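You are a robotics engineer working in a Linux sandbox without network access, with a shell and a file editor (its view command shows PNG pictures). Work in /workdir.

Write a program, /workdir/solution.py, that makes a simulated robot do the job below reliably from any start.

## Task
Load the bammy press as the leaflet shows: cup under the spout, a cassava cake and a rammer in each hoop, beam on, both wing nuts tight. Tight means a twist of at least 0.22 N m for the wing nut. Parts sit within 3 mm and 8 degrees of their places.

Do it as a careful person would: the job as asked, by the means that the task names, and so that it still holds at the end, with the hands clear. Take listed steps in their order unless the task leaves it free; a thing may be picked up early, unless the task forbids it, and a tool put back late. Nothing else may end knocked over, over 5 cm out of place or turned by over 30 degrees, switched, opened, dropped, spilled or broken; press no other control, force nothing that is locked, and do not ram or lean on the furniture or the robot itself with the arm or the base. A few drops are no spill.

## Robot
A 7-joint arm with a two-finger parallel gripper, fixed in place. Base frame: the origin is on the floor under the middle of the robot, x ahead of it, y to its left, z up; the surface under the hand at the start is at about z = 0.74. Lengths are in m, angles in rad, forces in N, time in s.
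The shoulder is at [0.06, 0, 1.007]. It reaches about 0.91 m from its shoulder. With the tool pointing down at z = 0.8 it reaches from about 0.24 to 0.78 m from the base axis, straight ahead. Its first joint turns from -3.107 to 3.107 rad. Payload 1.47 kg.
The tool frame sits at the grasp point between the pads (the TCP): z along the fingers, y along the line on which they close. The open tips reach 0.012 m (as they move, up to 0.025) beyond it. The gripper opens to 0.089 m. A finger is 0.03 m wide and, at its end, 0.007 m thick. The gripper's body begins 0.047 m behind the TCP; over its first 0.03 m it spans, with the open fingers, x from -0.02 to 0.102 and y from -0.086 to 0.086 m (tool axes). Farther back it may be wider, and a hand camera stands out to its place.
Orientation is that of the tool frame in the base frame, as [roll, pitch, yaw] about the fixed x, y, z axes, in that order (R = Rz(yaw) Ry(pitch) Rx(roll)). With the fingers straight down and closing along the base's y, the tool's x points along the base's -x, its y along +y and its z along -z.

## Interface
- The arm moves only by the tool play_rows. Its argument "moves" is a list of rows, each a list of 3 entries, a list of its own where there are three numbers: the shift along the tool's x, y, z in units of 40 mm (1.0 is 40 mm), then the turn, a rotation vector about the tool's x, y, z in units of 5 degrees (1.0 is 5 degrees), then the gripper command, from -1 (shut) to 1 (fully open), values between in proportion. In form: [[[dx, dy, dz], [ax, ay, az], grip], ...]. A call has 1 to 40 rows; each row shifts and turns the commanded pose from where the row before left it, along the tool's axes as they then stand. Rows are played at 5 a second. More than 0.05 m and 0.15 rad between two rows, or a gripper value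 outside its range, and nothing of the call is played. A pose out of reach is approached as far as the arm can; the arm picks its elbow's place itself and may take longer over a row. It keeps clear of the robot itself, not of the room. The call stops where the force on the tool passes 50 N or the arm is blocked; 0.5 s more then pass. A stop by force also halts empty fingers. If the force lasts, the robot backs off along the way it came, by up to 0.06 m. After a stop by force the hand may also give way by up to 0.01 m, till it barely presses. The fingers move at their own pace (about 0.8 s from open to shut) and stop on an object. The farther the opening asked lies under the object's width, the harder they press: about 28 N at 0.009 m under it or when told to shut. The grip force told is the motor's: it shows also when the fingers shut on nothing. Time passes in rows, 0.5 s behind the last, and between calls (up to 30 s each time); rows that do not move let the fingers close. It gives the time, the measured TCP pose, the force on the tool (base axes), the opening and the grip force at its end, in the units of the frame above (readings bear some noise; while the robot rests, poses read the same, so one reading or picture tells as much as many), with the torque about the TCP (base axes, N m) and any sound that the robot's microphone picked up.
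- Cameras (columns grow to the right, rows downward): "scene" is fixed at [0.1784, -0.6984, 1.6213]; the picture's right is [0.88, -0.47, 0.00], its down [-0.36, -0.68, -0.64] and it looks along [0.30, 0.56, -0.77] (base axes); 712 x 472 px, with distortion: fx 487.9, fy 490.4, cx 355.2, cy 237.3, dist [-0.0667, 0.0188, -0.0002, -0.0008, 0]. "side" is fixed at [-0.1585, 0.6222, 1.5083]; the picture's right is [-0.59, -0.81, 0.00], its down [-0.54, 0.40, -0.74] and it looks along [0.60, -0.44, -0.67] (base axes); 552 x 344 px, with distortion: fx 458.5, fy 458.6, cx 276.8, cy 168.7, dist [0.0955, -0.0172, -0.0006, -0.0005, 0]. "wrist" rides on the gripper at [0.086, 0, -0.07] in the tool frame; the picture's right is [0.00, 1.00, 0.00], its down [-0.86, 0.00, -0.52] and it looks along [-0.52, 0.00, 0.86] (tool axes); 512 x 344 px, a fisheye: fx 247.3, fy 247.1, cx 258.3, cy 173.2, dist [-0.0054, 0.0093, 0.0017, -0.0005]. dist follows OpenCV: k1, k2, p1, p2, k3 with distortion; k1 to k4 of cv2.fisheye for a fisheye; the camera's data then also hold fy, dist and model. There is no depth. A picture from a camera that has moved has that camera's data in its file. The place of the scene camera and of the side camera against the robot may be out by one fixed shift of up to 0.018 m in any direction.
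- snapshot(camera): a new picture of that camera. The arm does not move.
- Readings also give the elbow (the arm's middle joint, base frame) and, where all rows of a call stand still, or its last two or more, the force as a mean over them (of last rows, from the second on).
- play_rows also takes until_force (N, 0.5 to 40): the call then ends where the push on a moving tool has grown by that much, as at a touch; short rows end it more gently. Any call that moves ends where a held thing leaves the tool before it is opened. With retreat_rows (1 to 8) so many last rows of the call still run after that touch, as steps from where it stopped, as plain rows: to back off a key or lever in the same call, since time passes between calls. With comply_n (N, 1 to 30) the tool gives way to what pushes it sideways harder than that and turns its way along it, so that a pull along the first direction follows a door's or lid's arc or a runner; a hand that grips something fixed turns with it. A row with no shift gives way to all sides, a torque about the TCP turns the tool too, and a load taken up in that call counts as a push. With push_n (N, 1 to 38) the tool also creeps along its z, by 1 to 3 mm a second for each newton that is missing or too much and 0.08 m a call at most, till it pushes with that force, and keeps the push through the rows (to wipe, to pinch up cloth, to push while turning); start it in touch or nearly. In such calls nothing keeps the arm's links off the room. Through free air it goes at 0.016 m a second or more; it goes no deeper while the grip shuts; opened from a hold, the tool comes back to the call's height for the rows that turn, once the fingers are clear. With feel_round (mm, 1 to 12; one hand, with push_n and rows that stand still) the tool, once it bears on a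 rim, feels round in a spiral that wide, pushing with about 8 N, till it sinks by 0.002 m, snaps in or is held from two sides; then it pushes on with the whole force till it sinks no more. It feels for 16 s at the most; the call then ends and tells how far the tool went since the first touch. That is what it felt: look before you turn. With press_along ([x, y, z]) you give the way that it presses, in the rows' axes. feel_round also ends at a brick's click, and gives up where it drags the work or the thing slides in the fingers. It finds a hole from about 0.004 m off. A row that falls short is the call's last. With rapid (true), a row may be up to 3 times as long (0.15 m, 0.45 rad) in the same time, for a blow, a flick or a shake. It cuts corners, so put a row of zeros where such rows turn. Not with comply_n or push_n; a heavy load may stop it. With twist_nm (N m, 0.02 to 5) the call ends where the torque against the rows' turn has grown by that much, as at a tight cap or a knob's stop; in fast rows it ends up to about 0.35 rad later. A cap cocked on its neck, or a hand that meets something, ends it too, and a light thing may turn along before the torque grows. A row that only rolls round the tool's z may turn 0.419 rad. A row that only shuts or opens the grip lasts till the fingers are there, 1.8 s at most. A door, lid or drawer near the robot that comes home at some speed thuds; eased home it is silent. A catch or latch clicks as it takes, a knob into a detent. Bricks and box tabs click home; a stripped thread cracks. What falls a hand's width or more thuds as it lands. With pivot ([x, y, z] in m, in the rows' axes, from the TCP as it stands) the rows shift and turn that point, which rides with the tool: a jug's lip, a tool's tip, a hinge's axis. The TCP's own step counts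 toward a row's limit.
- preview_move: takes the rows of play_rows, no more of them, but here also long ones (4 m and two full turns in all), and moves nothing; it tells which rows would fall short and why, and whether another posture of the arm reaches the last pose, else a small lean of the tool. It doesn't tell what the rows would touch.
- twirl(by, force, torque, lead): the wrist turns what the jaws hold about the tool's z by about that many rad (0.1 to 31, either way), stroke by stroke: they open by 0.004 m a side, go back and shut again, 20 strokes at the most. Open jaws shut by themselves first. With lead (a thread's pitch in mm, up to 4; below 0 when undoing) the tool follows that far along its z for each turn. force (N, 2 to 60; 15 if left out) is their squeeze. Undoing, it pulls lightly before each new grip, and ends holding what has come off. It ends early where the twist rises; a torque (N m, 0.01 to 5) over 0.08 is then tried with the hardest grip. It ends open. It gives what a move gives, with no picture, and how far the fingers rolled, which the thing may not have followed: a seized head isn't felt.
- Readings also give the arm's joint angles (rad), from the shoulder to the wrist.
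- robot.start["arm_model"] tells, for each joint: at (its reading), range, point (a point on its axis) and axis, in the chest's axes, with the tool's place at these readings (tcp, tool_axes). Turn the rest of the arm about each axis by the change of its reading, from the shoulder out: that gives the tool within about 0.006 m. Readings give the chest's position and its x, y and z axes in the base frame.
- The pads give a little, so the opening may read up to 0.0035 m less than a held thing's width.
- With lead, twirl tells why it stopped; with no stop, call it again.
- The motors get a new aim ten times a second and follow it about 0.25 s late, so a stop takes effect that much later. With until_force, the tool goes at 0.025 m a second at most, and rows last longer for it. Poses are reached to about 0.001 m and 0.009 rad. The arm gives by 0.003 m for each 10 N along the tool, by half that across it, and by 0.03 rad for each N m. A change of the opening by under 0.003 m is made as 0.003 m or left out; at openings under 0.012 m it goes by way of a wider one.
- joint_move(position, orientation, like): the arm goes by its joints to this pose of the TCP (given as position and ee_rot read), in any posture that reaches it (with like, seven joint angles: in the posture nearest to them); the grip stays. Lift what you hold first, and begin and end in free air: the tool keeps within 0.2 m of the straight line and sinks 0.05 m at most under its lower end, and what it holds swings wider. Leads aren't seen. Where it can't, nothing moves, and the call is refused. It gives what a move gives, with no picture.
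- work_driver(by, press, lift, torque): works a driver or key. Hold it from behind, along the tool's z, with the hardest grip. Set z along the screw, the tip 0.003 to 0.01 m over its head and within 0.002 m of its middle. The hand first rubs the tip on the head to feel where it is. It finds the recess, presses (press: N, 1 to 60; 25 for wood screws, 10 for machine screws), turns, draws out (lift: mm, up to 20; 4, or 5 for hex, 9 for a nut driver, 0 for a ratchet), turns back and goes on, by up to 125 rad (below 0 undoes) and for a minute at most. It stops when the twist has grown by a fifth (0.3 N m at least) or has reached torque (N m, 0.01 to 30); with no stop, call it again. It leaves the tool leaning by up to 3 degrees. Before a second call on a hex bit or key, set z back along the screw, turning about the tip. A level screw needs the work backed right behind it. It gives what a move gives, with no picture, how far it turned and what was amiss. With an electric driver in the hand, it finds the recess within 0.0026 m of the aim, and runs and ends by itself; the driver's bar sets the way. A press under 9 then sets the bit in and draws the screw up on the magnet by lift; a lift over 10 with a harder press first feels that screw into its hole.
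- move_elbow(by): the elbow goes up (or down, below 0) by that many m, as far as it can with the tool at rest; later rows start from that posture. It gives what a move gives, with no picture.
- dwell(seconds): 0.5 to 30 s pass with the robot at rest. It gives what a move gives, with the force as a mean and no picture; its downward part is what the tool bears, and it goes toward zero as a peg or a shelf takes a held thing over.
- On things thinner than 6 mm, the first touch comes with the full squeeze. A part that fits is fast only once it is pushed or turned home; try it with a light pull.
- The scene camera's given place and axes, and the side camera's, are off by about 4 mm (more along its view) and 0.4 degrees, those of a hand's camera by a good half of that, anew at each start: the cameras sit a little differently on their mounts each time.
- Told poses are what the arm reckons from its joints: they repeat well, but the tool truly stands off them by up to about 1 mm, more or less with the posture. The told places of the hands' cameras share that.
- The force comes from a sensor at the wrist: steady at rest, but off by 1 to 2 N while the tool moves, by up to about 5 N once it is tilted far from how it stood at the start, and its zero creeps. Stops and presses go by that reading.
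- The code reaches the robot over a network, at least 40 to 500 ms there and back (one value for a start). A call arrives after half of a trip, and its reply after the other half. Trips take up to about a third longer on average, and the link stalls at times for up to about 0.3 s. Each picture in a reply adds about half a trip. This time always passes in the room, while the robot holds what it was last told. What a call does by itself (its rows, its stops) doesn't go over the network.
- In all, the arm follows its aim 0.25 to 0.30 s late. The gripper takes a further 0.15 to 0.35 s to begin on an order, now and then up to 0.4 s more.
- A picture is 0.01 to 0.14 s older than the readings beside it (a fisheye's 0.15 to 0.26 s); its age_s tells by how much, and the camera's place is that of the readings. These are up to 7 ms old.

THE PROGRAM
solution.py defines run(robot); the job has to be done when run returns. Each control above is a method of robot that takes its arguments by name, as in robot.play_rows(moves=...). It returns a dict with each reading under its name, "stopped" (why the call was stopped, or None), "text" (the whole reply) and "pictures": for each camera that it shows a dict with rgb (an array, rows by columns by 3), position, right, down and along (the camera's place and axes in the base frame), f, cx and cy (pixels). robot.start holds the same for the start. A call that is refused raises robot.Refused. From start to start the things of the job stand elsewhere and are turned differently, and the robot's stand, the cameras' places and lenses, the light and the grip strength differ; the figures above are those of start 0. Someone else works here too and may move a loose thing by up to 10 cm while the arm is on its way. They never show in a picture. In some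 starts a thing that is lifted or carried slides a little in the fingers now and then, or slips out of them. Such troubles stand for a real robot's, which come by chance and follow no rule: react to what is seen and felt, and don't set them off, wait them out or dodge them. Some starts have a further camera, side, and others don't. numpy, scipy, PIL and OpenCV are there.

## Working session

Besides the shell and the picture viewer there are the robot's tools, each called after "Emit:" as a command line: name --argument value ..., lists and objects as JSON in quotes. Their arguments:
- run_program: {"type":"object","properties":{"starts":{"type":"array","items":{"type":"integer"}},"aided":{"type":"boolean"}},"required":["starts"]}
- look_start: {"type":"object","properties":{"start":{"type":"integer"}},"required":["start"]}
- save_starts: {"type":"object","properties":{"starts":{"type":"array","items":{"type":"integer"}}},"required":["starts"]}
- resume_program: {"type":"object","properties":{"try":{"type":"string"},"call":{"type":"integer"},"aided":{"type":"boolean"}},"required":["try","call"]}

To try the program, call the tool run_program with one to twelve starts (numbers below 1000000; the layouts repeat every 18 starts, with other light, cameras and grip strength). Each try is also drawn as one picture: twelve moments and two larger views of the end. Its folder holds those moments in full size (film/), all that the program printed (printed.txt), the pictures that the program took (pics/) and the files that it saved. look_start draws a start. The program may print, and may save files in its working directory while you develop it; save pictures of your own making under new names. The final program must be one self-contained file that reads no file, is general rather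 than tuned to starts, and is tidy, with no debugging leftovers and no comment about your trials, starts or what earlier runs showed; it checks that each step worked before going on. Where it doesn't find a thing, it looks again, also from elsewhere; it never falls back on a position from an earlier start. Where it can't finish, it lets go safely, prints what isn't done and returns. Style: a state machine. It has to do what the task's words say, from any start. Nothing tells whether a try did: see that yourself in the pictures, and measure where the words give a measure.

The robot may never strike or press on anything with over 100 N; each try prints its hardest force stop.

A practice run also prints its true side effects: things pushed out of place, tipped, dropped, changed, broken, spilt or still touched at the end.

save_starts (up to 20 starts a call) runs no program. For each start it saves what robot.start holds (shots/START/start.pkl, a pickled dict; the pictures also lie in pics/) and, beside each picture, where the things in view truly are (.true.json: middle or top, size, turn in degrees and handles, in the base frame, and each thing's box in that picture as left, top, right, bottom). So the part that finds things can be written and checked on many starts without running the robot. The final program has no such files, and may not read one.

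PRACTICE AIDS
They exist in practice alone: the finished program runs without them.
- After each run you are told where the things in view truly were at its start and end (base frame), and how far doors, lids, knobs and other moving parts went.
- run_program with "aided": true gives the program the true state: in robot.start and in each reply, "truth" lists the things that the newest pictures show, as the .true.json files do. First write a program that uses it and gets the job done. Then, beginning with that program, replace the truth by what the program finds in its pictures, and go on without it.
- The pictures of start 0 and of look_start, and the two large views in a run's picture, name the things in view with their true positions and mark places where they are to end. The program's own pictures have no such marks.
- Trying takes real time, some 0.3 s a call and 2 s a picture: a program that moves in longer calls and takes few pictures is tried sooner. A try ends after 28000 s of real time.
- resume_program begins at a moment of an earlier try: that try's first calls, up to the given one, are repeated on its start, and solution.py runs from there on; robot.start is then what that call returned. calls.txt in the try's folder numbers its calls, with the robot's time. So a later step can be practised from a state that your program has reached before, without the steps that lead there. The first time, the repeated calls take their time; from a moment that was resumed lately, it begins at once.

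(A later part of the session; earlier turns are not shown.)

```bash
cd /workdir/dev; cat job.py
```

```text
@dataclass(eq=False)
class Slot:
    """A place in the press. Heights are those of the thing above where it is to end."""
    kind: Kind
    base: "Slot | None"
    at: tuple
    entry: float            # here it first could touch
    bottom: float = -0.003  # the hand goes no deeper than this
    force: float = 5.0      # a push of so many newtons ends the way down
    thing: "Thing | None" = None
    tries: int = 0
    setbacks: int = 0


def slots_in_order():
    board = Slot(BOARD, None, (0, 0, BED_TOP), ROD_TOP - BED_TOP, force=8)
    hoops = [Slot(HOOP, board, (x, 0, BOARD_TOP - BED_TOP), 0.005) for x in SEATS]
    cakes = [Slot(CAKE, hoop, (0, 0, 0), HOOP.height, 0.028, 2) for hoop in hoops]
    rammers = [Slot(RAMMER, hoop, (0, 0, CAKE.height), HOOP.height - CAKE.height, 0.001, 2.5) for hoop in hoops]
    beam = Slot(BEAM, None, (0, 0, POST_TOP), ROD_TOP - POST_TOP, force=8)
    seat = POST_TOP + BEAM.height
    nuts = [Slot(NUT, None, (x, 0, seat), ROD_TOP - seat, ROD_TOP - seat - 0.005, 3) for x in (-ROD_X, ROD_X)]
    return [Slot(CUP, None, (0, RING_Y, PLATE_TOP), 0.007), board, *hoops, *cakes, *rammers, beam, *nuts]


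class State(Enum):
    SURVEY = auto()
    CALIBRATE = auto()
    TAKE_STOCK = auto()
    CHOOSE = auto()
    LOCATE = auto()
    SEARCH = auto()
    APPROACH = auto()
    MAKE_ROOM = auto()
    TAKE = auto()
    SET_ASIDE = auto()
    BRING = auto()
    INSERT = auto()
    EASE_DOWN = auto()
    LEVEL = auto()
    START_THREAD = auto()
    TIGHTEN = auto()
    VERIFY = auto()
    RECOVER = auto()
    FINISH = auto()
    DONE = auto()


class Job:
    def __init__(self, robot):
        self.robot, self.rig = robot, Rig(robot)
        self.slots = slots_in_order()
        self.world = self.planner = None
        self.views = []       # the latest survey
        self.sights = []      # close pictures of the thing in question
        self.slot = self.thing = self.grasp = self.hold = self.target = None
        self.direct = False
        self.surveys = self.setbacks = 0

    def run(self):
        state = State.SURVEY
        while state is not State.DONE:
            try:
                state = getattr(self, state.name.lower())()
            except (Setback, self.robot.Refused) as trouble:
                print(f"{state.name.lower()}: {trouble}")
                state = {State.RECOVER: State.FINISH, State.FINISH: State.DONE}.get(state, State.RECOVER)

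    # Moving and looking

    def travel(self, tool):
        rig, load = self.rig, None if self.hold is None else (self.thing.kind.shape, self.hold)
        path = self.planner.path(rig.aim, rig.wrist, tool, max(rig.width, rig.opening), load)
        if path is None:
            raise Setback("no free way")
        rig.follow(path, 0.03 if load else 0.046)
        if apart(rig.pose, tool)[0] > 0.003:
            rig.follow([tool], 0.02)
        if apart(rig.pose, tool)[0] > 0.02:
            raise Setback("the arm fell short")

    def rise(self, by):
        self.rig.follow([shifted(self.rig.aim, UP * by)], 0.02)

    def look_at(self, point, distance, **wishes):
        tool = self.planner.viewpoint(point, distance, **wishes)
        if tool is None:
            raise Setback("no place to look from")
        self.travel(tool)
        self.right_elbow()
        if self.rig.opening < WIDE:
            self.rig.jaws(WIDE)
        return self.rig.look()

    def right_elbow(self):
        """Bring the elbow back on top, where the planner reckons with it."""
        rig = self.rig
        now = np.array(rig.reading["joint angles"])
        if abs(now[2]) > 0.25:
            qs = np.linspace(now, rig.arm.solve(rig.aim)[0][0], 12)
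            if all(min(self.planner.room(tool, q, WIDE), self.planner.over_table(tool, WIDE)) > 0.02
                   for tool, q in zip(rig.arm.forward(qs)[0], qs)):
                with suppress(self.robot.Refused):
                    rig.swing(rig.aim)

    def goal(self, slot):
        base = self.world.press if slot.base is None else slot.base.thing
        return frame(self.world.press.pose[:3, :3], carry(base.pose, slot.at))

    def holding(self):
        """Whether the fingers feel the thing. A lying nut may turn in them, so any firm hold of it will do."""
        width, force = self.rig.width, self.rig.reading["finger_force"]
        if self.thing.kind is CAKE:
            return 0.8 < force < 9 and width < self.grasp.width
        any_hold = self.thing.kind is NUT and self.thing.tilt > 0.5 and width > 0.012
        return force > 8 and (any_hold or abs(width - self.grasp.width) < 0.004)

    def check_hold(self):
        """Make sure that the thing is still in the hand and see how it has slid there. A cake is only felt."""
        hold = self.hold if self.thing.kind is CAKE else held_pose(self.rig.look(), self.thing.kind, self.hold)
        if hold is None or not self.holding():
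            raise Setback(f"the {self.thing.kind.name} is not in the hand as it should be")
        self.hold = hold

    def let_go(self, margin):
        """Open the hand and note where the thing should now be."""
        self.thing = Thing(self.thing.kind, self.rig.pose @ self.hold)
        self.rig.jaws(min(WIDE, self.grasp.width + 2 * margin))
        self.hold = None

    # States

    def survey(self):
        rig = self.rig
        self.surveys += 1
        if self.surveys > 12:
            return State.FINISH
        skew = 0.2 * ((self.surveys + 1) % 3 - 2) if self.surveys > 1 else 0.0
        stations = [(a, 0.56, 0.54) for a in np.linspace(-1.35, 1.35, 7)] + [(a, 0.38, 0.26) for a in np.linspace(1.1, -1.1, 4)]
        self.views = []
        for azimuth, radius, lean in stations:
            target = [*(rig.arm.shoulder + about_z(azimuth + skew)[:, 0] * radius)[:2], TABLE]
            tool = looking(target, 0.4, azimuth + skew, lean)
            if self.planner is None or self.views:
                rig.swing(tool)
            else:
                self.travel(tool)
            if rig.opening < WIDE:
                rig.jaws(WIDE)
            self.views.append(rig.look())
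        if self.planner is not None:
            return State.TAKE_STOCK
        table_map = TableMap(self.views, TABLE)
        rig.camera.grey = table_map.grey
        finds = [sharpen(best_views(self.views, t.middle, (), 4) or self.views, t, FLAT)
                 for t in sweep(self.views, PRESS, table_map.spots(step=2), rest_turns(PRESS, [0]))]
        press = max(finds, key=lambda t: t.score, default=None)
        if press is None or press.score < PRESS.doubtful:
            return State.SURVEY
        self.world = World(table_map, press)
        self.world.leaflet = self.find_leaflet()
        self.planner = Planner(rig.arm, self.world)
        return State.CALIBRATE

    def find_leaflet(self):
        """The leaflet stands behind the press and faces the same way."""
        press = self.world.press
        shifts = lattice(np.arange(-0.15, 0.15, 0.004), np.arange(-0.09, 0.09, 0.004), [0]) @ press.pose[:3, :3].T
        guesses = []
        for angle in np.arange(-8, 9) * 0.02:
            pose = press.pose @ frame(about_z(angle), (0, 0.17, 0))
            scores = edge_scores(best_views(self.views, pose[:3, 3], [press]), LEAFLET, pose, shifts, [press], 0.003)
            guesses.append((scores.max(), shifted(pose, shifts[scores.argmax()])))
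        return Thing(LEAFLET, *max(guesses, key=lambda g: g[0])[::-1])

    def calibrate(self):
        """Pictures of the press from all round tell where it stands and how the camera sits on the hand."""
        world, views = self.world, []
        front = heading(world.press.pose[:3, 1])
        for x, side, lean in ((0.1, 2.3, 0), (0.1, 1.2, 0.45), (0.08, 0, 0.75), (0, 0, 0), (-0.08, 0, 0.75), (-0.1, -1.2, 0.45), (-0.1, -2.3, 0)):
            target = carry(world.press.pose, (x, -0.02, 0.07))
            views.append(self.look_at(target, 0.24, side=front + side, lean=lean, slack=(0, 0.3, -0.3)))
        world.press = fit(views, world.press, (0.01, 0.01, 0.002, 0, 0, 0.03), (), (10, 8, 6, 4, 3, 2, 1.5, 1.5), calibrate=True)
        if world.press.score < PRESS.doubtful:
            self.world = self.planner = None
            return State.SURVEY
        self.views += views
        return State.TAKE_STOCK

    def missing(self, kind):
        wanted = sum(slot.kind is kind and slot.thing is None for slot in self.slots)
        return wanted - sum(thing.kind is kind for thing in self.world.loose)

    def take_stock(self):
        world = self.world
        world.loose = []
        for toppled in (False, True):
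            for kind in (BOARD, BEAM, CAKE, RAMMER, NUT, CUP, HOOP):
                if self.missing(kind) > 0:
                    spots = world.floor(world.map.spots(step=1 + kind.long))
                    spots = spots if toppled else spots[spots[:, 2] < world.table + 0.001]
                    tilts = kind.rests if toppled or kind is NUT else [0]
                    world.loose += world.detect(self.views, kind, spots, tilts, self.missing(kind))
        world.map.vouch([thing for thing in world.others() if thing.score > 0.4])
        return State.CHOOSE

    def choose(self):
        self.slot = next((slot for slot in self.slots if slot.thing is None), None)
        if self.slot is None:
            return State.FINISH
        things = [thing for thing in self.world.loose if thing.kind is self.slot.kind]
        if not things:
            return State.SURVEY
        self.thing = min(things, key=lambda t: t.tilt + np.linalg.norm(t.middle - self.world.press.middle))
        return State.LOCATE

    def replace(self, thing):
        """Note a new sighting of the thing in question."""
        self.world.loose = [t for t in self.world.loose if t is not self.thing] + [thing] * (thing is not None)
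        self.thing = thing or self.thing

    def locate(self):
        self.slot.tries += 1
        if self.slot.tries > MOST_TRIES:
            return State.FINISH
        kind = self.thing.kind
        self.sights = [self.look_at(self.thing.middle, 0.27 if kind.long else 0.2)]
        finds = [self.world.settle(self.sights, self.thing)]
        if not kind.long:
            spots = self.world.floor(self.world.map.spots(self.thing.middle, 0.02))
            finds += self.world.detect(self.sights, kind, spots, kind.rests, 1, self.thing)
        found = max(finds, key=lambda t: t.score * (1 - t.tilt / 25))
        if found.score < kind.doubtful + 0.05:
            return State.SEARCH
        self.replace(found)
        for slot in self.slots:
            if kind is slot.kind is self.slot.kind and slot.thing is None and self.sits_in(slot):
                self.slot = slot
                self.replace(None)
                return {CAKE: State.LEVEL, NUT: State.TIGHTEN}.get(kind, State.VERIFY)
        return State.APPROACH

    def sits_in(self, slot):
        """Whether the thing in question is in this slot already; a cake in its hoop or a nut on its rod counts at any height."""
        thing, goal = self.thing, self.goal(slot)
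        aside, above = np.linalg.norm((thing.middle - goal[:3, 3])[:2]), thing.pose[2, 3] - goal[2, 3]
        if thing.kind is CAKE:
            return aside < 0.012
        if thing.kind is NUT:
            return aside < 0.004 and thing.tilt < 0.25
        if thing.kind is RAMMER:
            return aside < 0.004 and abs(above) < 0.004 and thing.tilt < 0.12
        return aside < 0.0025 and abs(above) < 0.002 and thing.tilt < 0.06

    def search(self):
        """The thing is not where it was: look round that place, from above and from both sides."""
        world, kind, last = self.world, self.thing.kind, self.thing.middle
        self.replace(None)
        last[2] = world.table
        views = [self.look_at(last, 0.33)]
        side = self.planner.outward(last)
        views += [self.look_at(last, 0.33, side=side + aside, lean=0.2) for aside in (-1.3, 1.3)]
        for slot in self.slots:
            if kind is slot.kind is self.slot.kind is CAKE and slot.thing is None:
                if any(shows_cake(view, self.goal(slot)[:3, 3] + UP * CAKE.height) for view in views):
                    self.slot = slot
                    return State.LEVEL
        spots = world.floor(world.map.spots(last, 0.25, 1 + kind.long))
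        found = world.detect(views, kind, spots, kind.rests, 1)
        if not found:
            return State.SURVEY
        self.replace(found[0])
        return State.LOCATE

    def plan_grasp(self):
        grasps, wanted = self.planner.grasps(self.thing), self.thing.kind is self.slot.kind
        self.grasp = self.planner.direct(self.thing, grasps, self.slot, self.goal(self.slot)) if wanted else None
        self.direct = self.grasp is not None
        self.grasp = self.grasp or self.planner.staging(self.thing, grasps)
        return self.grasp is not None

    def approach(self):
        """Go over the thing and make sure of its place in a second picture."""
        if not self.plan_grasp():
            return State.MAKE_ROOM
        self.travel(shifted(self.grasp.tool, UP * Planner.HOVER))
        view = self.rig.look()
        if self.world.settle([view], self.thing).edges < 0.25:
            return State.SEARCH
        found = self.world.settle(self.sights + [view], self.thing)
        moved = np.linalg.norm(found.middle - self.thing.middle)
        self.replace(found)
        if found.edges < 0.25 or moved > 0.006:
            return State.LOCATE
        return State.TAKE if self.plan_grasp() else State.MAKE_ROOM

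    def make_room(self):
        """The fingers do not get at the thing: turn to the nearest loose thing first."""
        neighbours = [t for t in self.world.near(self.thing.middle, self.thing, self.thing.kind.shape.size + 0.06) if t in self.world.loose]
        if not neighbours:
            raise Setback(f"no way to take the {self.thing.kind.name}")
        neighbours.sort(key=lambda t: self.world.clearance(t.kind.shape, t.pose, [self.thing], 0.2))
        self.thing = neighbours[self.slot.tries // 4 % len(neighbours)]
        return State.LOCATE

    def take(self):
        rig, grasp, kind = self.rig, self.grasp, self.thing.kind
        if apart(rig.aim, shifted(grasp.tool, UP * Planner.HOVER))[1] > 0.2:
            self.travel(shifted(grasp.tool, UP * Planner.HOVER))
        rig.jaws(grasp.opening)
        rig.follow([shifted(grasp.tool, UP * Planner.HOVER)], 0.02)
        if rig.creep(grasp.tool, 0.004, until_force=4) and rig.pose[2, 3] > grasp.tool[2, 3] + 0.005:
            raise Setback("the fingers met something on the way down")
        if kind is CAKE:
            for squeeze in (0.005, 0.008):
                rig.jaws(grasp.width - squeeze)
                if rig.reading["finger_force"] > 2.6:
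                    break
        else:
            rig.jaws(0.0)
        if not self.holding():
            raise Setback(f"the fingers missed the {kind.name}")
        self.hold = inv(rig.pose) @ self.thing.pose
        self.hold[1, 3] = grasp.hold[1, 3]
        self.replace(None)
        self.rise(Planner.HOVER)
        if not self.direct:
            return State.SET_ASIDE
        self.check_hold()
        return State.BRING

    def set_aside(self):
        """Stand the held thing on a free place, as upright as the hand can."""
        planner, rig = self.planner, self.rig
        for _, lean in planner.outcomes(self.thing.kind, self.hold):
            tool = planner.set_down(self.thing, self.hold, self.grasp.width, lean)
            if tool is not None:
                break
        else:
            raise Setback("no free place to set it down")
        self.travel(shifted(tool, UP * 0.025))
        rig.creep(tool, 0.002, until_force=3)
        self.let_go(0.008)
        self.rise(Planner.HOVER)
        kind, R = self.thing.kind, at_rest(self.thing.kind, self.thing.pose[:3, :3])[0]
        self.replace(Thing(kind, resting(kind, R, [*self.thing.middle[:2], self.world.table])))
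        return State.LOCATE if kind is self.slot.kind else State.CHOOSE

    def bring(self):
        option = self.planner.delivery(self.slot, self.goal(self.slot), self.hold, self.grasp.width)
        if option is None:
            return State.SET_ASIDE
        self.target = option[1]
        self.travel(shifted(self.target @ inv(self.hold), UP * (self.slot.entry + 0.02)))
        return State.INSERT

    def aim_for(self, pose):
        """The aim that brings the held thing to this pose, allowing for how the arm missed its last aim."""
        return pose @ inv(self.hold) @ inv(blend(self.rig.aim, self.rig.pose, 0.6)) @ self.rig.aim

    def insert(self):
        """Lower the thing into its slot; where it meets a rim, try again a little to one side."""
        rig, slot = self.rig, self.slot
        for nudge in [(0, 0), (0, 0), (0, 1), (0, -1), (1, 0), (-1, 0), (1, 1), (-1, -1), (1, -1), (-1, 1)]:
            self.check_hold()
            if apart(rig.pose @ self.hold, self.target)[1] > 0.05:
                option = self.planner.delivery(slot, self.goal(slot), self.hold, self.grasp.width)
                if option is None:
                    break
                self.target = option[1]
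                self.travel(shifted(self.target @ inv(self.hold), UP * (slot.entry + 0.02)))
                self.check_hold()
            seat = self.aim_for(self.target @ frame(p=(nudge[0] * 0.0009, nudge[1] * 0.0009, 0)))
            rig.follow([shifted(seat, UP * (slot.entry + 0.005))], 0.01)
            inside = max(slot.bottom, slot.entry - 0.008)
            stopped = rig.creep(shifted(seat, UP * inside), 0.0015, until_force=slot.force)
            if slot.kind is NUT:
                return State.START_THREAD
            if slot.kind.long and not stopped:
                return State.EASE_DOWN
            if not stopped and inside > slot.bottom:
                rig.creep(shifted(seat, UP * slot.bottom), 0.0025, until_force=slot.force)
            if rig.pose[2, 3] - seat[2, 3] - max(slot.bottom, 0) < (0.0025 if slot.kind in (HOOP, CUP) else 0.004):
                self.let_go(0.004)
                self.rise(0.03)
                return State.LEVEL if slot.kind is CAKE else State.VERIFY
            rig.follow([shifted(seat, UP * (slot.entry + 0.012))], 0.01)
        self.rise(0.02)
        return State.SET_ASIDE

    def ease_down(self):
        """The rods thicken below their threads and a hole may catch there: waggle the part past, and see that it stays level."""
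        rig, slot = self.rig, self.slot
        step = ROD_STEP - slot.at[2]
        for attempt in range(6):
            seat = self.aim_for(self.target)
            rig.creep(shifted(seat, UP * (step + 0.002)), 0.002, until_force=15)
            strokes = [about_z(attempt + 1.2 * (i // 4))[:, 0] * (0.0017 if i % 4 < 2 else -0.0017) for i in range(32)] + [np.zeros(3)]
            rig.play([shifted(seat, stroke + UP * (step + 0.002 - 0.0065 * i / 32)) for i, stroke in enumerate(strokes)])
            if slot.kind is BEAM:
                rig.creep(shifted(seat, UP * slot.bottom), 0.001, until_force=slot.force)
            self.check_hold()
            if abs((rig.pose @ self.hold)[2, 0]) < 0.009:
                if slot.kind is BOARD:
                    rig.creep(shifted(self.aim_for(self.target), UP * slot.bottom), 0.0025, until_force=slot.force)
                if (rig.pose @ self.hold)[2, 3] - self.target[2, 3] < 0.004:
                    self.let_go(0.004)
                    self.rise(max(0.03, slot.entry))
                    return State.VERIFY
        raise Setback(f"the {slot.kind.name} does not go down the rods")

    def level(self):
        """Reach into the hoop with shut fingers, to just above a flat cake; pat a cocked one down all round."""
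        rig, goal = self.rig, self.goal(self.slot)
        along = heading(goal[:3, 0])
        side = along if math.cos(along - self.planner.outward(goal[:3, 3])) > 0 else along + np.pi
        middle = frame(hand(side), goal[:3, 3] + UP * (CAKE.height + 0.002 + fingertip(0.0)))
        rig.jaws(0.0)
        for attempt, (x, y) in enumerate([(0, 0), (0, 7), (0, 0), (0, -7), (0, 0), (4, 0), (0, 0), (-4, 0), (0, 0)]):
            low = middle @ frame(p=(x / 1000, y / 1000, 0))
            self.travel(shifted(low, UP * 0.025))
            cocked = rig.creep(low, 0.001 if attempt else 0.0015, until_force=3.5)
            rig.follow([shifted(low, UP * 0.025)], 0.02)
            if not cocked and x == y == 0:
                self.thing = Thing(CAKE, goal)
                return State.VERIFY
        raise Setback("the cake does not lie flat")

    def start_thread(self):
        """Turn the nut once round under a light push; a light pull then tells whether the thread has it."""
        rig = self.rig
        angle = 2.6 - rig.wrist
        count = math.ceil(angle / 0.13)
        rig.play([rig.aim @ self.hold @ frame(about_z(-angle * (i + 1) / count)) @ inv(self.hold) for i in range(count)], push_n=4)
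        rig.aim = seated = rig.pose
        if not rig.creep(shifted(seated, UP * 0.006), 0.001, until_force=7):
            self.rise(0.015)
            self.slot.tries += 1
            return State.SET_ASIDE if self.slot.tries % 3 == 0 else State.BRING
        rig.creep(seated, 0.002)
        self.let_go(0.006)
        return State.TIGHTEN

    def tighten(self):
        """Half-turn strokes by the flats of the wings until the twist rises, then small steps to a firm twist."""
        rig, goal = self.rig, self.goal(self.slot)
        wings, height = heading(self.thing.pose[:3, 0]), self.thing.pose[2, 3] - goal[2, 3]
        outward, misses = self.planner.outward(goal[:3, 3]), 0
        if apart(rig.aim, goal)[0] > 0.06:
            rig.jaws(0.056)
            self.travel(frame(hand(outward - (outward - wings + 2.8) % np.pi + 2.8), goal[:3, 3] + UP * 0.07))
        for _ in range(30):
            wrist = (outward - wings + 2.8) % np.pi - 2.8
            rig.roll(wrist - (outward - heading(rig.aim[:3, 0]) + np.pi) % (2 * np.pi) + np.pi, 0.4)
            rig.aim = rig.pose
            start = frame(hand(outward - wrist), goal[:3, 3] + UP * (max(height, 0) + 0.0135 + fingertip(0.0044)))
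            rig.creep(start, 0.004)
            idle = rig.wait()["torque"][2]
            rig.jaws(0.0)
            if not 0.002 < rig.width < 0.008:
                height, misses = height + (0.003 if rig.width > 0.005 else -0.003), misses + 1
                rig.jaws(0.056)
                if misses > 3:
                    raise Setback("the wings are not between the fingers")
                continue
            angle = 1.5 - wrist
            sink = PITCH * angle / (2 * np.pi)
            if rig.creep(shifted(start, -UP * sink) @ frame(about_z(angle / 2)), 1, twist_nm=0.13) or \
                    rig.creep(shifted(start, -UP * sink) @ frame(about_z(angle)), 1, twist_nm=0.13):
                twists = [0.0]
                while len(twists) < 16 and min(twists[-2:]) < FIRM_TWIST:
                    rig.roll(0.04, 0.1)
                    twists.append(rig.reading["torque"][2] - idle)
                if min(twists[-2:]) >= FIRM_TWIST:
                    print(f"wing nut turned to {twists[-1]:.2f} N m")
                    self.thing = Thing(NUT, frame(about_z(heading(rig.pose[:3, 0])), goal[:3, 3]))
                    rig.jaws(0.056)
                    self.rise(0.04)
                    return State.VERIFY
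            wings, height = heading(rig.pose[:3, 0]), max(0.0, height - sink)
            self.thing = Thing(NUT, frame(about_z(wings), goal[:3, 3] + UP * height))
            rig.jaws(0.056)
        raise Setback("the wing nut does not come tight")

    def verify(self):
        world, slot, goal = self.world, self.slot, self.goal(self.slot)
        placed = Thing(slot.kind, frame(about_z(heading(self.thing.pose[:3, 0])), goal[:3, 3]))
        world.placed.append(placed)
        try:
            view = self.look_at(placed.middle, 0.27 if slot.kind.long else 0.2)
        finally:
            world.placed.remove(placed)
        screens = [slot.base.thing] if slot.kind is RAMMER else [world.press]
        found = placed if slot.kind is CAKE else sharpen([view], placed, (0.003, 0.003, 0.0003, 0, 0, 0.02), screens)
        seen = shows_cake(view, goal[:3, 3] + UP * CAKE.height) if slot.kind is CAKE else found.score > slot.kind.doubtful
        if not seen or apart(found.pose, placed.pose)[0] > 0.003:
            print(f"the {slot.kind.name} is not in its place")
            return State.SEARCH
        slot.thing = found
        world.placed.append(found)
        print(f"{slot.kind.name} in place")
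        return State.CHOOSE

    def recover(self):
        """After a setback: free the hand, rise, and look for the thing again."""
        rig = self.rig
        self.setbacks += 1
        if self.setbacks > 2 * MOST_TRIES:
            return State.FINISH
        rig.wait()
        rig.aim = rig.pose
        if self.slot is None:
            return State.SURVEY
        self.slot.setbacks += 1
        lifted, gripping = self.hold is not None, rig.width > 0.003 and rig.reading["finger_force"] > 0.8
        if lifted and gripping:
            return State.SET_ASIDE
        if lifted:
            self.let_go(0.008)
        elif gripping:
            rig.jaws(min(WIDE, max(0.056, rig.width + 0.01)))
        self.rise(np.clip(self.world.table + 0.2 - rig.aim[2, 3], 0.03, 0.06))
        if lifted:
            return State.SEARCH
        return State.LOCATE if self.slot.setbacks % 2 else State.SURVEY

    def finish(self):
        rig = self.rig
        undone = [slot.kind.name for slot in self.slots if slot.thing is None]
        print("not done: " + ", ".join(undone) if undone else "the press is loaded")
        if self.hold is not None:
            with suppress(Setback):
                rig.creep(shifted(rig.aim, UP * (self.world.table - rig.aim[2, 3])), 0.003, until_force=3)
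            self.let_go(0.008)
            self.rise(0.05)
        if self.planner is not None:
            self.look_at(self.world.press.middle, 0.35, lean=0.8)
        return State.DONE


def run(robot):
    Job(robot).run()
```

```bash
cd /workdir/dev; cat head.py geom.py shape.py models.py
```

```text
"""Loads the bammy press: cup, drain board, hoops, cakes, rammers, beam and both wing nuts."""
import math
from contextlib import suppress
from copy import copy
from dataclasses import dataclass
from enum import Enum, auto
from functools import cached_property, lru_cache

import cv2
import numpy as np
from scipy.spatial.transform import Rotation

UP = np.array([0.0, 0.0, 1.0])
CAMERA = np.array([[0.0, -0.85561, -0.51762, 0.086], [1, 0, 0, 0], [0, -0.51762, 0.85561, -0.07], [0, 0, 0, 1]])


def turn(vector):
    return Rotation.from_rotvec(vector).as_matrix()


def about_z(angle):
    return turn(UP * angle)


def frame(R=None, p=(0, 0, 0)):
    T = np.eye(4)
    if R is not None:
        T[:3, :3] = R
    T[:3, 3] = p
    return T


def inv(T):
    return frame(T[:3, :3].T, -T[:3, :3].T @ T[:3, 3])


def carry(T, points):
    return np.asarray(points) @ T[:3, :3].T + T[:3, 3]


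def shifted(T, by):
    return frame(T[:3, :3], T[:3, 3] + by)


def heading(vector):
    return math.atan2(vector[1], vector[0])


def hand(side, lean=0.0):
    """Tool axes with the camera on the heading `side`; lean > 0 swings the fingers to that side."""
    return about_z(side) @ turn([0, -lean, 0]) @ np.diag([1.0, -1.0, -1.0])


def looking(target, distance, side, lean=0.0):
    R = hand(side, lean)
    return frame(R, np.asarray(target) - R @ (CAMERA[:3, 2] * distance + CAMERA[:3, 3]))


class Arm:
    """Kinematics in the elbow-up posture (third joint at zero)."""

    def __init__(self, start):
        model = start["arm_model"]
        chest = np.array(start["chest position"], float)
        self.at = np.array(model["at"])
        self.low, self.high = np.array(model["range"]).T
        self.points = np.array(model["point"]) + chest
        self.axes = np.array(model["axis"])
        self.axes /= np.linalg.norm(self.axes, axis=1, keepdims=True)
        self.tcp = np.array(model["tcp"]) + chest
        self.tool = Rotation.from_matrix(np.array(model["tool_axes"]).T).as_matrix()
        self.shoulder = self.points[0]

    def forward(self, q):
        n = len(q)
        R, t = np.tile(np.eye(3), (n, 1, 1)), np.zeros((n, 3))
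        points, axes = np.empty((n, 7, 3)), np.empty((n, 7, 3))
        for j in range(7):
            points[:, j], axes[:, j] = R @ self.points[j] + t, R @ self.axes[j]
            R = R @ turn(np.outer(q[:, j] - self.at[j], self.axes[j]))
            t = points[:, j] - R @ self.points[j]
        T = np.tile(np.eye(4), (n, 1, 1))
        T[:, :3, :3], T[:, :3, 3] = R @ self.tool, R @ self.tcp + t
        return T, points, axes

    def solve(self, poses):
        """Joint angles for each pose, and whether it is reached with room to spare."""
        poses = np.asarray(poses).reshape(-1, 4, 4)
        wrist = poses[:, :3, 3] - 0.247 * poses[:, :3, 2] - self.shoulder
        q = np.tile([0.0, 0.3, 0.0, 1.6, 0.0, 1.2, 0.0], (len(poses), 1))
        q[:, 0] = np.arctan2(wrist[:, 1], wrist[:, 0])
        free = [0, 1, 3, 4, 5, 6]
        for i in range(40):
            T, points, axes = self.forward(q)
            spin = Rotation.from_matrix(poses[:, :3, :3] @ T[:, :3, :3].transpose(0, 2, 1))
            if i == 0:
                quat = spin.as_quat()
                q[:, 6] = 2 * np.arctan2((quat[:, :3] * axes[:, 6]).sum(1), quat[:, 3])
                continue
            error = np.hstack([poses[:, :3, 3] - T[:, :3, 3], 0.3 * spin.as_rotvec()])
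            if np.abs(error).max() < 1e-5:
                break
            J = np.concatenate([np.cross(axes, T[:, None, :3, 3] - points), 0.3 * axes], 2)[:, free]
            step = np.linalg.solve(J @ J.transpose(0, 2, 1) + 2e-4 * np.eye(6), J @ error[..., None])[..., 0]
            q[:, free] += step / np.maximum(1, np.abs(step).max(1, keepdims=True) / 0.4)
            q[:, :6] = np.clip(q[:, :6], self.low[:6], self.high[:6])
            q[:, 3] = np.maximum(q[:, 3], 0.42)
        q[:, 6] = (q[:, 6] + np.pi) % (2 * np.pi) - np.pi
        room = np.minimum(q - self.low, self.high - q).min(1)
        return q, (np.abs(error).max(1) < 4e-4) & (room > 0.08)


class Shape:
    """A rigid thing: convex solids, and the outlines that a camera may see of them."""

    def __init__(self, pitch=0.004):
        self.pitch = pitch
        self.solids = []
        self.points, self.tangents, self.radii = np.zeros((0, 3)), np.zeros((0, 3)), np.zeros(0)

    @cached_property
    def corners(self):
        return np.vstack([corners for _, _, corners in self.solids])

    @cached_property
    def bounds(self):
        return self.corners.min(0), self.corners.max(0)

    @cached_property
    def size(self):
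        return np.linalg.norm(self.corners, axis=1).max()

    def _outline(self, points, tangents, radius):
        self.points = np.vstack([self.points, points])
        self.tangents = np.vstack([self.tangents, tangents])
        self.radii = np.r_[self.radii, np.full(len(points), radius)]
        return self

    def line(self, a, b, radius=0.0, count=None):
        """An edge, or with a radius one flank of a rod."""
        a, b = np.array(a, float), np.array(b, float)
        length = np.linalg.norm(b - a)
        count = count or max(1, round(length / self.pitch))
        along = (np.arange(count) + 1.0)[:, None] / (count + 1)
        return self._outline(a + along * (b - a), np.tile((b - a) / length, (count, 1)), radius)

    def circle(self, x, y, z, radius, thick=0.0, count=None):
        """A round edge; `thick` > 0 is the outer flank of a ring of wire, < 0 the inner one."""
        count = count or max(12, round(2 * np.pi * radius / self.pitch))
        a = np.arange(count) * 2 * np.pi / count
        out = np.c_[np.cos(a), np.sin(a), 0 * a]
        return self._outline([x, y, z] + radius * out, np.cross(UP, out), thick)

    def prism(self, polygon, z0, z1, T=np.eye(4), edges=True):
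        polygon = np.array(polygon, float)
        low, high = (carry(T, np.c_[polygon, np.full(len(polygon), z)]) for z in (z0, z1))
        normals = np.vstack([np.cross(np.roll(low, -1, 0) - low, T[:3, 2]), T[:3, 2], -T[:3, 2]])
        normals /= np.linalg.norm(normals, axis=1, keepdims=True)
        corners = np.vstack([low, high])
        self.solids.append((normals, (normals @ corners.T).max(1), corners))
        for i in range(len(polygon) if edges else 0):
            self.line(low[i - 1], low[i]).line(high[i - 1], high[i]).line(low[i], high[i])
        return self

    def box(self, x0, x1, y0, y1, z0, z1, edges=True):
        (x0, x1), (y0, y1) = sorted((x0, x1)), sorted((y0, y1))
        return self.prism([(x0, y0), (x1, y0), (x1, y1), (x0, y1)], z0, z1, edges=edges)

    def drum(self, x, y, radius, z0, z1, rims=True, flanks=True):
        a = np.arange(16) * np.pi / 8
        self.prism(np.c_[x + radius * np.cos(a), y + radius * np.sin(a)], z0, z1, edges=False)
        if rims:
            self.circle(x, y, z0, radius).circle(x, y, z1, radius)
        if flanks:
            self.line((x, y, z0), (x, y, z1), radius).line((x, y, z0), (x, y, z1), -radius)
        return self

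    def contour(self, eye):
        """The outline points as they lie for an eye at this place (in the shape's frame)."""
        sight = eye - self.points
        sight -= (sight * self.tangents).sum(1, keepdims=True) * self.tangents
        distance = np.linalg.norm(sight, axis=1, keepdims=True) + 1e-9
        sight /= distance
        radius = self.radii[:, None]
        sine = np.minimum(np.abs(radius) / distance, 1)
        return self.points + radius * np.sqrt(1 - sine ** 2) * np.cross(self.tangents, sight) + np.abs(radius) * sine * sight

    def hides(self, eye, points, swell=-0.0003):
        """Which of the points have one of the solids between them and the eye."""
        hidden = np.zeros(len(points), bool)
        for normals, offsets, _ in self.solids:
            gap = offsets + swell - points @ normals.T
            rate = (eye - points) @ normals.T
            at = gap / np.where(np.abs(rate) < 1e-12, 1e-12, rate)
            enter = np.maximum(np.where(rate < 0, at, 0).max(1), 0)
            leave = np.minimum(np.where(rate >= 0, at, 1).min(1), 1)
            hidden |= enter < leave
        return hidden

    def distance(self, points):
        """About how far each point is from the solids (below zero inside)."""
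        return np.min([(points @ normals.T - offsets).max(-1) for normals, offsets, _ in self.solids], 0)


def fingertip(width):
    """How far the fingertips stand beyond the TCP at this opening."""
    return math.sqrt(0.055 ** 2 - (width / 2 - 0.009) ** 2) - 0.030


@lru_cache(maxsize=64)
def hand_shape(width):
    shape, tip, half = Shape(0.008), fingertip(width), width / 2
    across = frame(turn([0, np.pi / 2, 0]))
    for s in (-1, 1):
        shape.box(-0.015, 0.015, s * half, s * (half + 0.007), tip - 0.018, tip)
        shape.box(-0.015, 0.015, s * half, s * (half + 0.014), tip - 0.040, tip - 0.018)
        link = [(0.037, 0.002), (0.037, 0.018), (0.058, 0.047), (0.10, 0.05), (0.10, 0.002)]
        shape.prism([(back - tip, s * (half + out)) for back, out in link[::s]], -0.016, 0.016, across)
    shape.box(-0.021, 0.021, -0.056, 0.056, -0.077, -0.047).box(-0.04, 0.04, -0.056, 0.056, -0.13, -0.077)
    shape.box(0.03, 0.105, -0.018, 0.018, -0.125, -0.059).box(-0.062, -0.035, -0.022, 0.022, -0.155, -0.093)
    return shape.drum(0, 0, 0.046, -0.27, -0.13)


def press_shape():
    shape = Shape(0.012)
    shape.box(-0.1746, 0.1746, -0.0996, 0.0448, 0.001, 0.0113).box(-0.1496, 0.1496, -0.0296, 0.0296, 0.0113, 0.0571)
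    for s in (-1, 1):
        shape.box(s * 0.1509, s * 0.1675, -0.0195, 0.0195, 0.0113, 0.1282)
        shape.drum(s * ROD_X, 0, 0.0039, 0.0571, ROD_TOP, rims=False).circle(s * ROD_X, 0, ROD_TOP, 0.0039)
        shape.circle(s * 0.1634, -0.0882, 0.0123, 0.0042).circle(s * 0.1634, 0.0339, 0.0123, 0.0042)
    return shape.circle(0, RING_Y, 0.016, 0.0294, 0.002, 32).circle(0, RING_Y, 0.016, 0.0294, -0.002, 32)


def leaflet_shape():
    side = frame(np.array([[0.0, 0, 1], [1, 0, 0], [0, 1, 0]]))
    return Shape(0.015).prism([(0, 0), (0.19, 0), (0.125, 0.265)], -0.21, 0.21, side)


def board_shape():
    shape = Shape(0.008).box(-0.1448, 0.1448, -0.0289, 0.0289, 0.0004, 0.0139)
    for x in SEATS:
        shape.circle(x, 0, 0.019, 0.0285, count=24)
        for groove in (-0.009, 0, 0.009):
            for s in (-1, 1):
                shape.line((x - 0.02, groove + s * 0.001, 0.0143), (x + 0.02, groove + s * 0.001, 0.0143), count=2)
                shape.line((x + s * 0.02, groove - 0.0005, 0.0143), (x + s * 0.02, groove + 0.0005, 0.0143), count=2)
    for s in (-1, 1):
        shape.circle(s * ROD_X, 0, 0.0143, 0.0046, count=20).line((s * 0.011, -0.031, 0.012), (s * 0.011, -0.057, 0.012), count=7)
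    shape.line((-0.011, -0.057, 0.009), (0.011, -0.057, 0.009), count=5)
    return shape.box(-0.0108, 0.0108, -0.057, -0.029, 0.005, 0.009, edges=False)


def beam_shape():
    shape = Shape(0.008).box(-0.1676, 0.1676, -0.0146, 0.0146, 0.0004, 0.0197)
    return shape.circle(-ROD_X, 0, 0.0197, 0.0048, count=24).circle(ROD_X, 0, 0.0197, 0.0048, count=24)


def tube_shape(radius, bore, height):
    return Shape(0.003).drum(0, 0, radius, 0, height).circle(0, 0, height, bore)


def cake_shape():
    return Shape(0.003).drum(0, 0, 0.0204, 0.0026, 0.0175).drum(0, 0, 0.018, 0, 0.0202, flanks=False)


def rammer_shape():
    return Shape().drum(0, 0, 0.0204, 0.0004, 0.0096).drum(0, 0, 0.0118, 0.0096, 0.0345)


def nut_shape():
    shape = Shape(0.0025).drum(0, 0, 0.0093, 0, 0.012).circle(0, 0, 0, 0.0048).circle(0, 0, 0.012, 0.004)
    wing = np.array([(8, 2), (17, 6), (23, 15.2), (22, 22.2), (15, 22.6), (8, 12)]) / 1000
    for s in (-1, 1):
        shape.prism(wing, -0.0022, 0.0022, frame(np.array([[s, 0, 0], [0, 0, -s], [0, 1, 0]])))
    return shape


def lattice(xs, ys, zs):
    return np.stack(np.meshgrid(xs, ys, zs), -1).reshape(-1, 3).astype(float)


def around(radius, zs):
    return np.array([(radius * np.cos(a), radius * np.sin(a), z) for a in np.arange(6) * np.pi / 3 for z in zs])


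@dataclass(frozen=True, eq=False)
class Kind:
    name: str
    shape: Shape
    tint: tuple         # log(R/G) and log(G/B) against the table, then their spreads
    skin: np.ndarray    # points that show this tint
    height: float
    rests: tuple = (0,)  # tilts (degrees) at which it can lie still
    order: int = 0      # how often it repeats in a turn about its axis; 0 if it is round
    doubtful: float = 0.3  # a find that scores less is not believed
    most_lean: float = 20  # degrees that the hand may lean when it puts the thing in its place

    @property
    def long(self):
        return self.shape.size > 0.1


TABLE, WIDE = 0.74, 0.089
PITCH, FIRM_TWIST, MOST_TRIES = 0.00125, 0.36, 16
STRIDE = np.array([35, 35, 0, 25, 14, 18, 10])  # path samples for each radian of each joint
ROD_X, ROD_TOP, ROD_STEP, RING_Y, SEATS = 0.125, 0.159, 0.1335, -0.064, (0.0, -0.07, 0.07)
PLATE_TOP, BED_TOP, BOARD_TOP, POST_TOP = 0.012, 0.058, 0.072, 0.129
TEAK, PINE, CREAM = (0.41, 0.33, 0.09, 0.11), (0.175, 0.30, 0.06, 0.09), (0.045, 0.15, 0.05, 0.06)
BRASS, STEEL = (0.18, 0.75, 0.12, 0.27), (0.0, -0.02, 0.12, 0.17)
PRESS = Kind("press", press_shape(), TEAK, lattice(np.linspace(-0.165, 0.165, 6), (-0.09, -0.03, 0.035), [0.011]), 0.16, order=1)
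LEAFLET = Kind("leaflet", leaflet_shape(), (0.05, 0.1, 0.1, 0.12), lattice((-0.2, 0, 0.2), [0.003], [0.006]), 0.265, order=1)
BOARD = Kind("drain board", board_shape(), PINE, lattice(np.linspace(-0.138, 0.138, 6), (-0.022, 0.022), [0.013]), 0.019, order=1)
BEAM = Kind("beam", beam_shape(), TEAK, lattice(np.linspace(-0.16, 0.16, 6), (-0.008, 0.008), [0.012]), 0.02, order=2)
CUP = Kind("cup", tube_shape(0.0255, 0.0226, 0.04), STEEL, around(0.022, [0.03]), 0.04, (0, 90, 180))
HOOP = Kind("hoop", tube_shape(0.0245, 0.0222, 0.0362), STEEL, around(0.0233, [0.036]), 0.036, (0, 90))
CAKE = Kind("cake", cake_shape(), CREAM, around(0.014, [0.012]), 0.02, (0, 90))
RAMMER = Kind("rammer", rammer_shape(), PINE, np.vstack([around(0.015, [0.006]), around(0.005, [0.028])]), 0.036, (0, 108, 180))
NUT = Kind("wing nut", nut_shape(), BRASS, np.vstack([lattice((-0.017, 0.017), [0], (0.012, 0.017)), lattice((-0.007, 0.007), [0], [0.006])]),
           0.023, (0, 90, 124), 2, 0.2, 0)


@dataclass(eq=False)
class Thing:
    kind: Kind
    pose: np.ndarray
    score: float = 0.0  # how well edges and colour bear it out
    edges: float = 0.0  # the edges' part in that

    @property
    def middle(self):
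        return carry(self.pose, UP * self.kind.height / 2)

    @property
    def tilt(self):
        return math.acos(np.clip(self.pose[2, 2], -1, 1))

    @property
    def bottom(self):
        return carry(self.pose, self.kind.shape.corners)[:, 2].min()

    def distance(self, points):
        return self.kind.shape.distance(carry(inv(self.pose), points))
```

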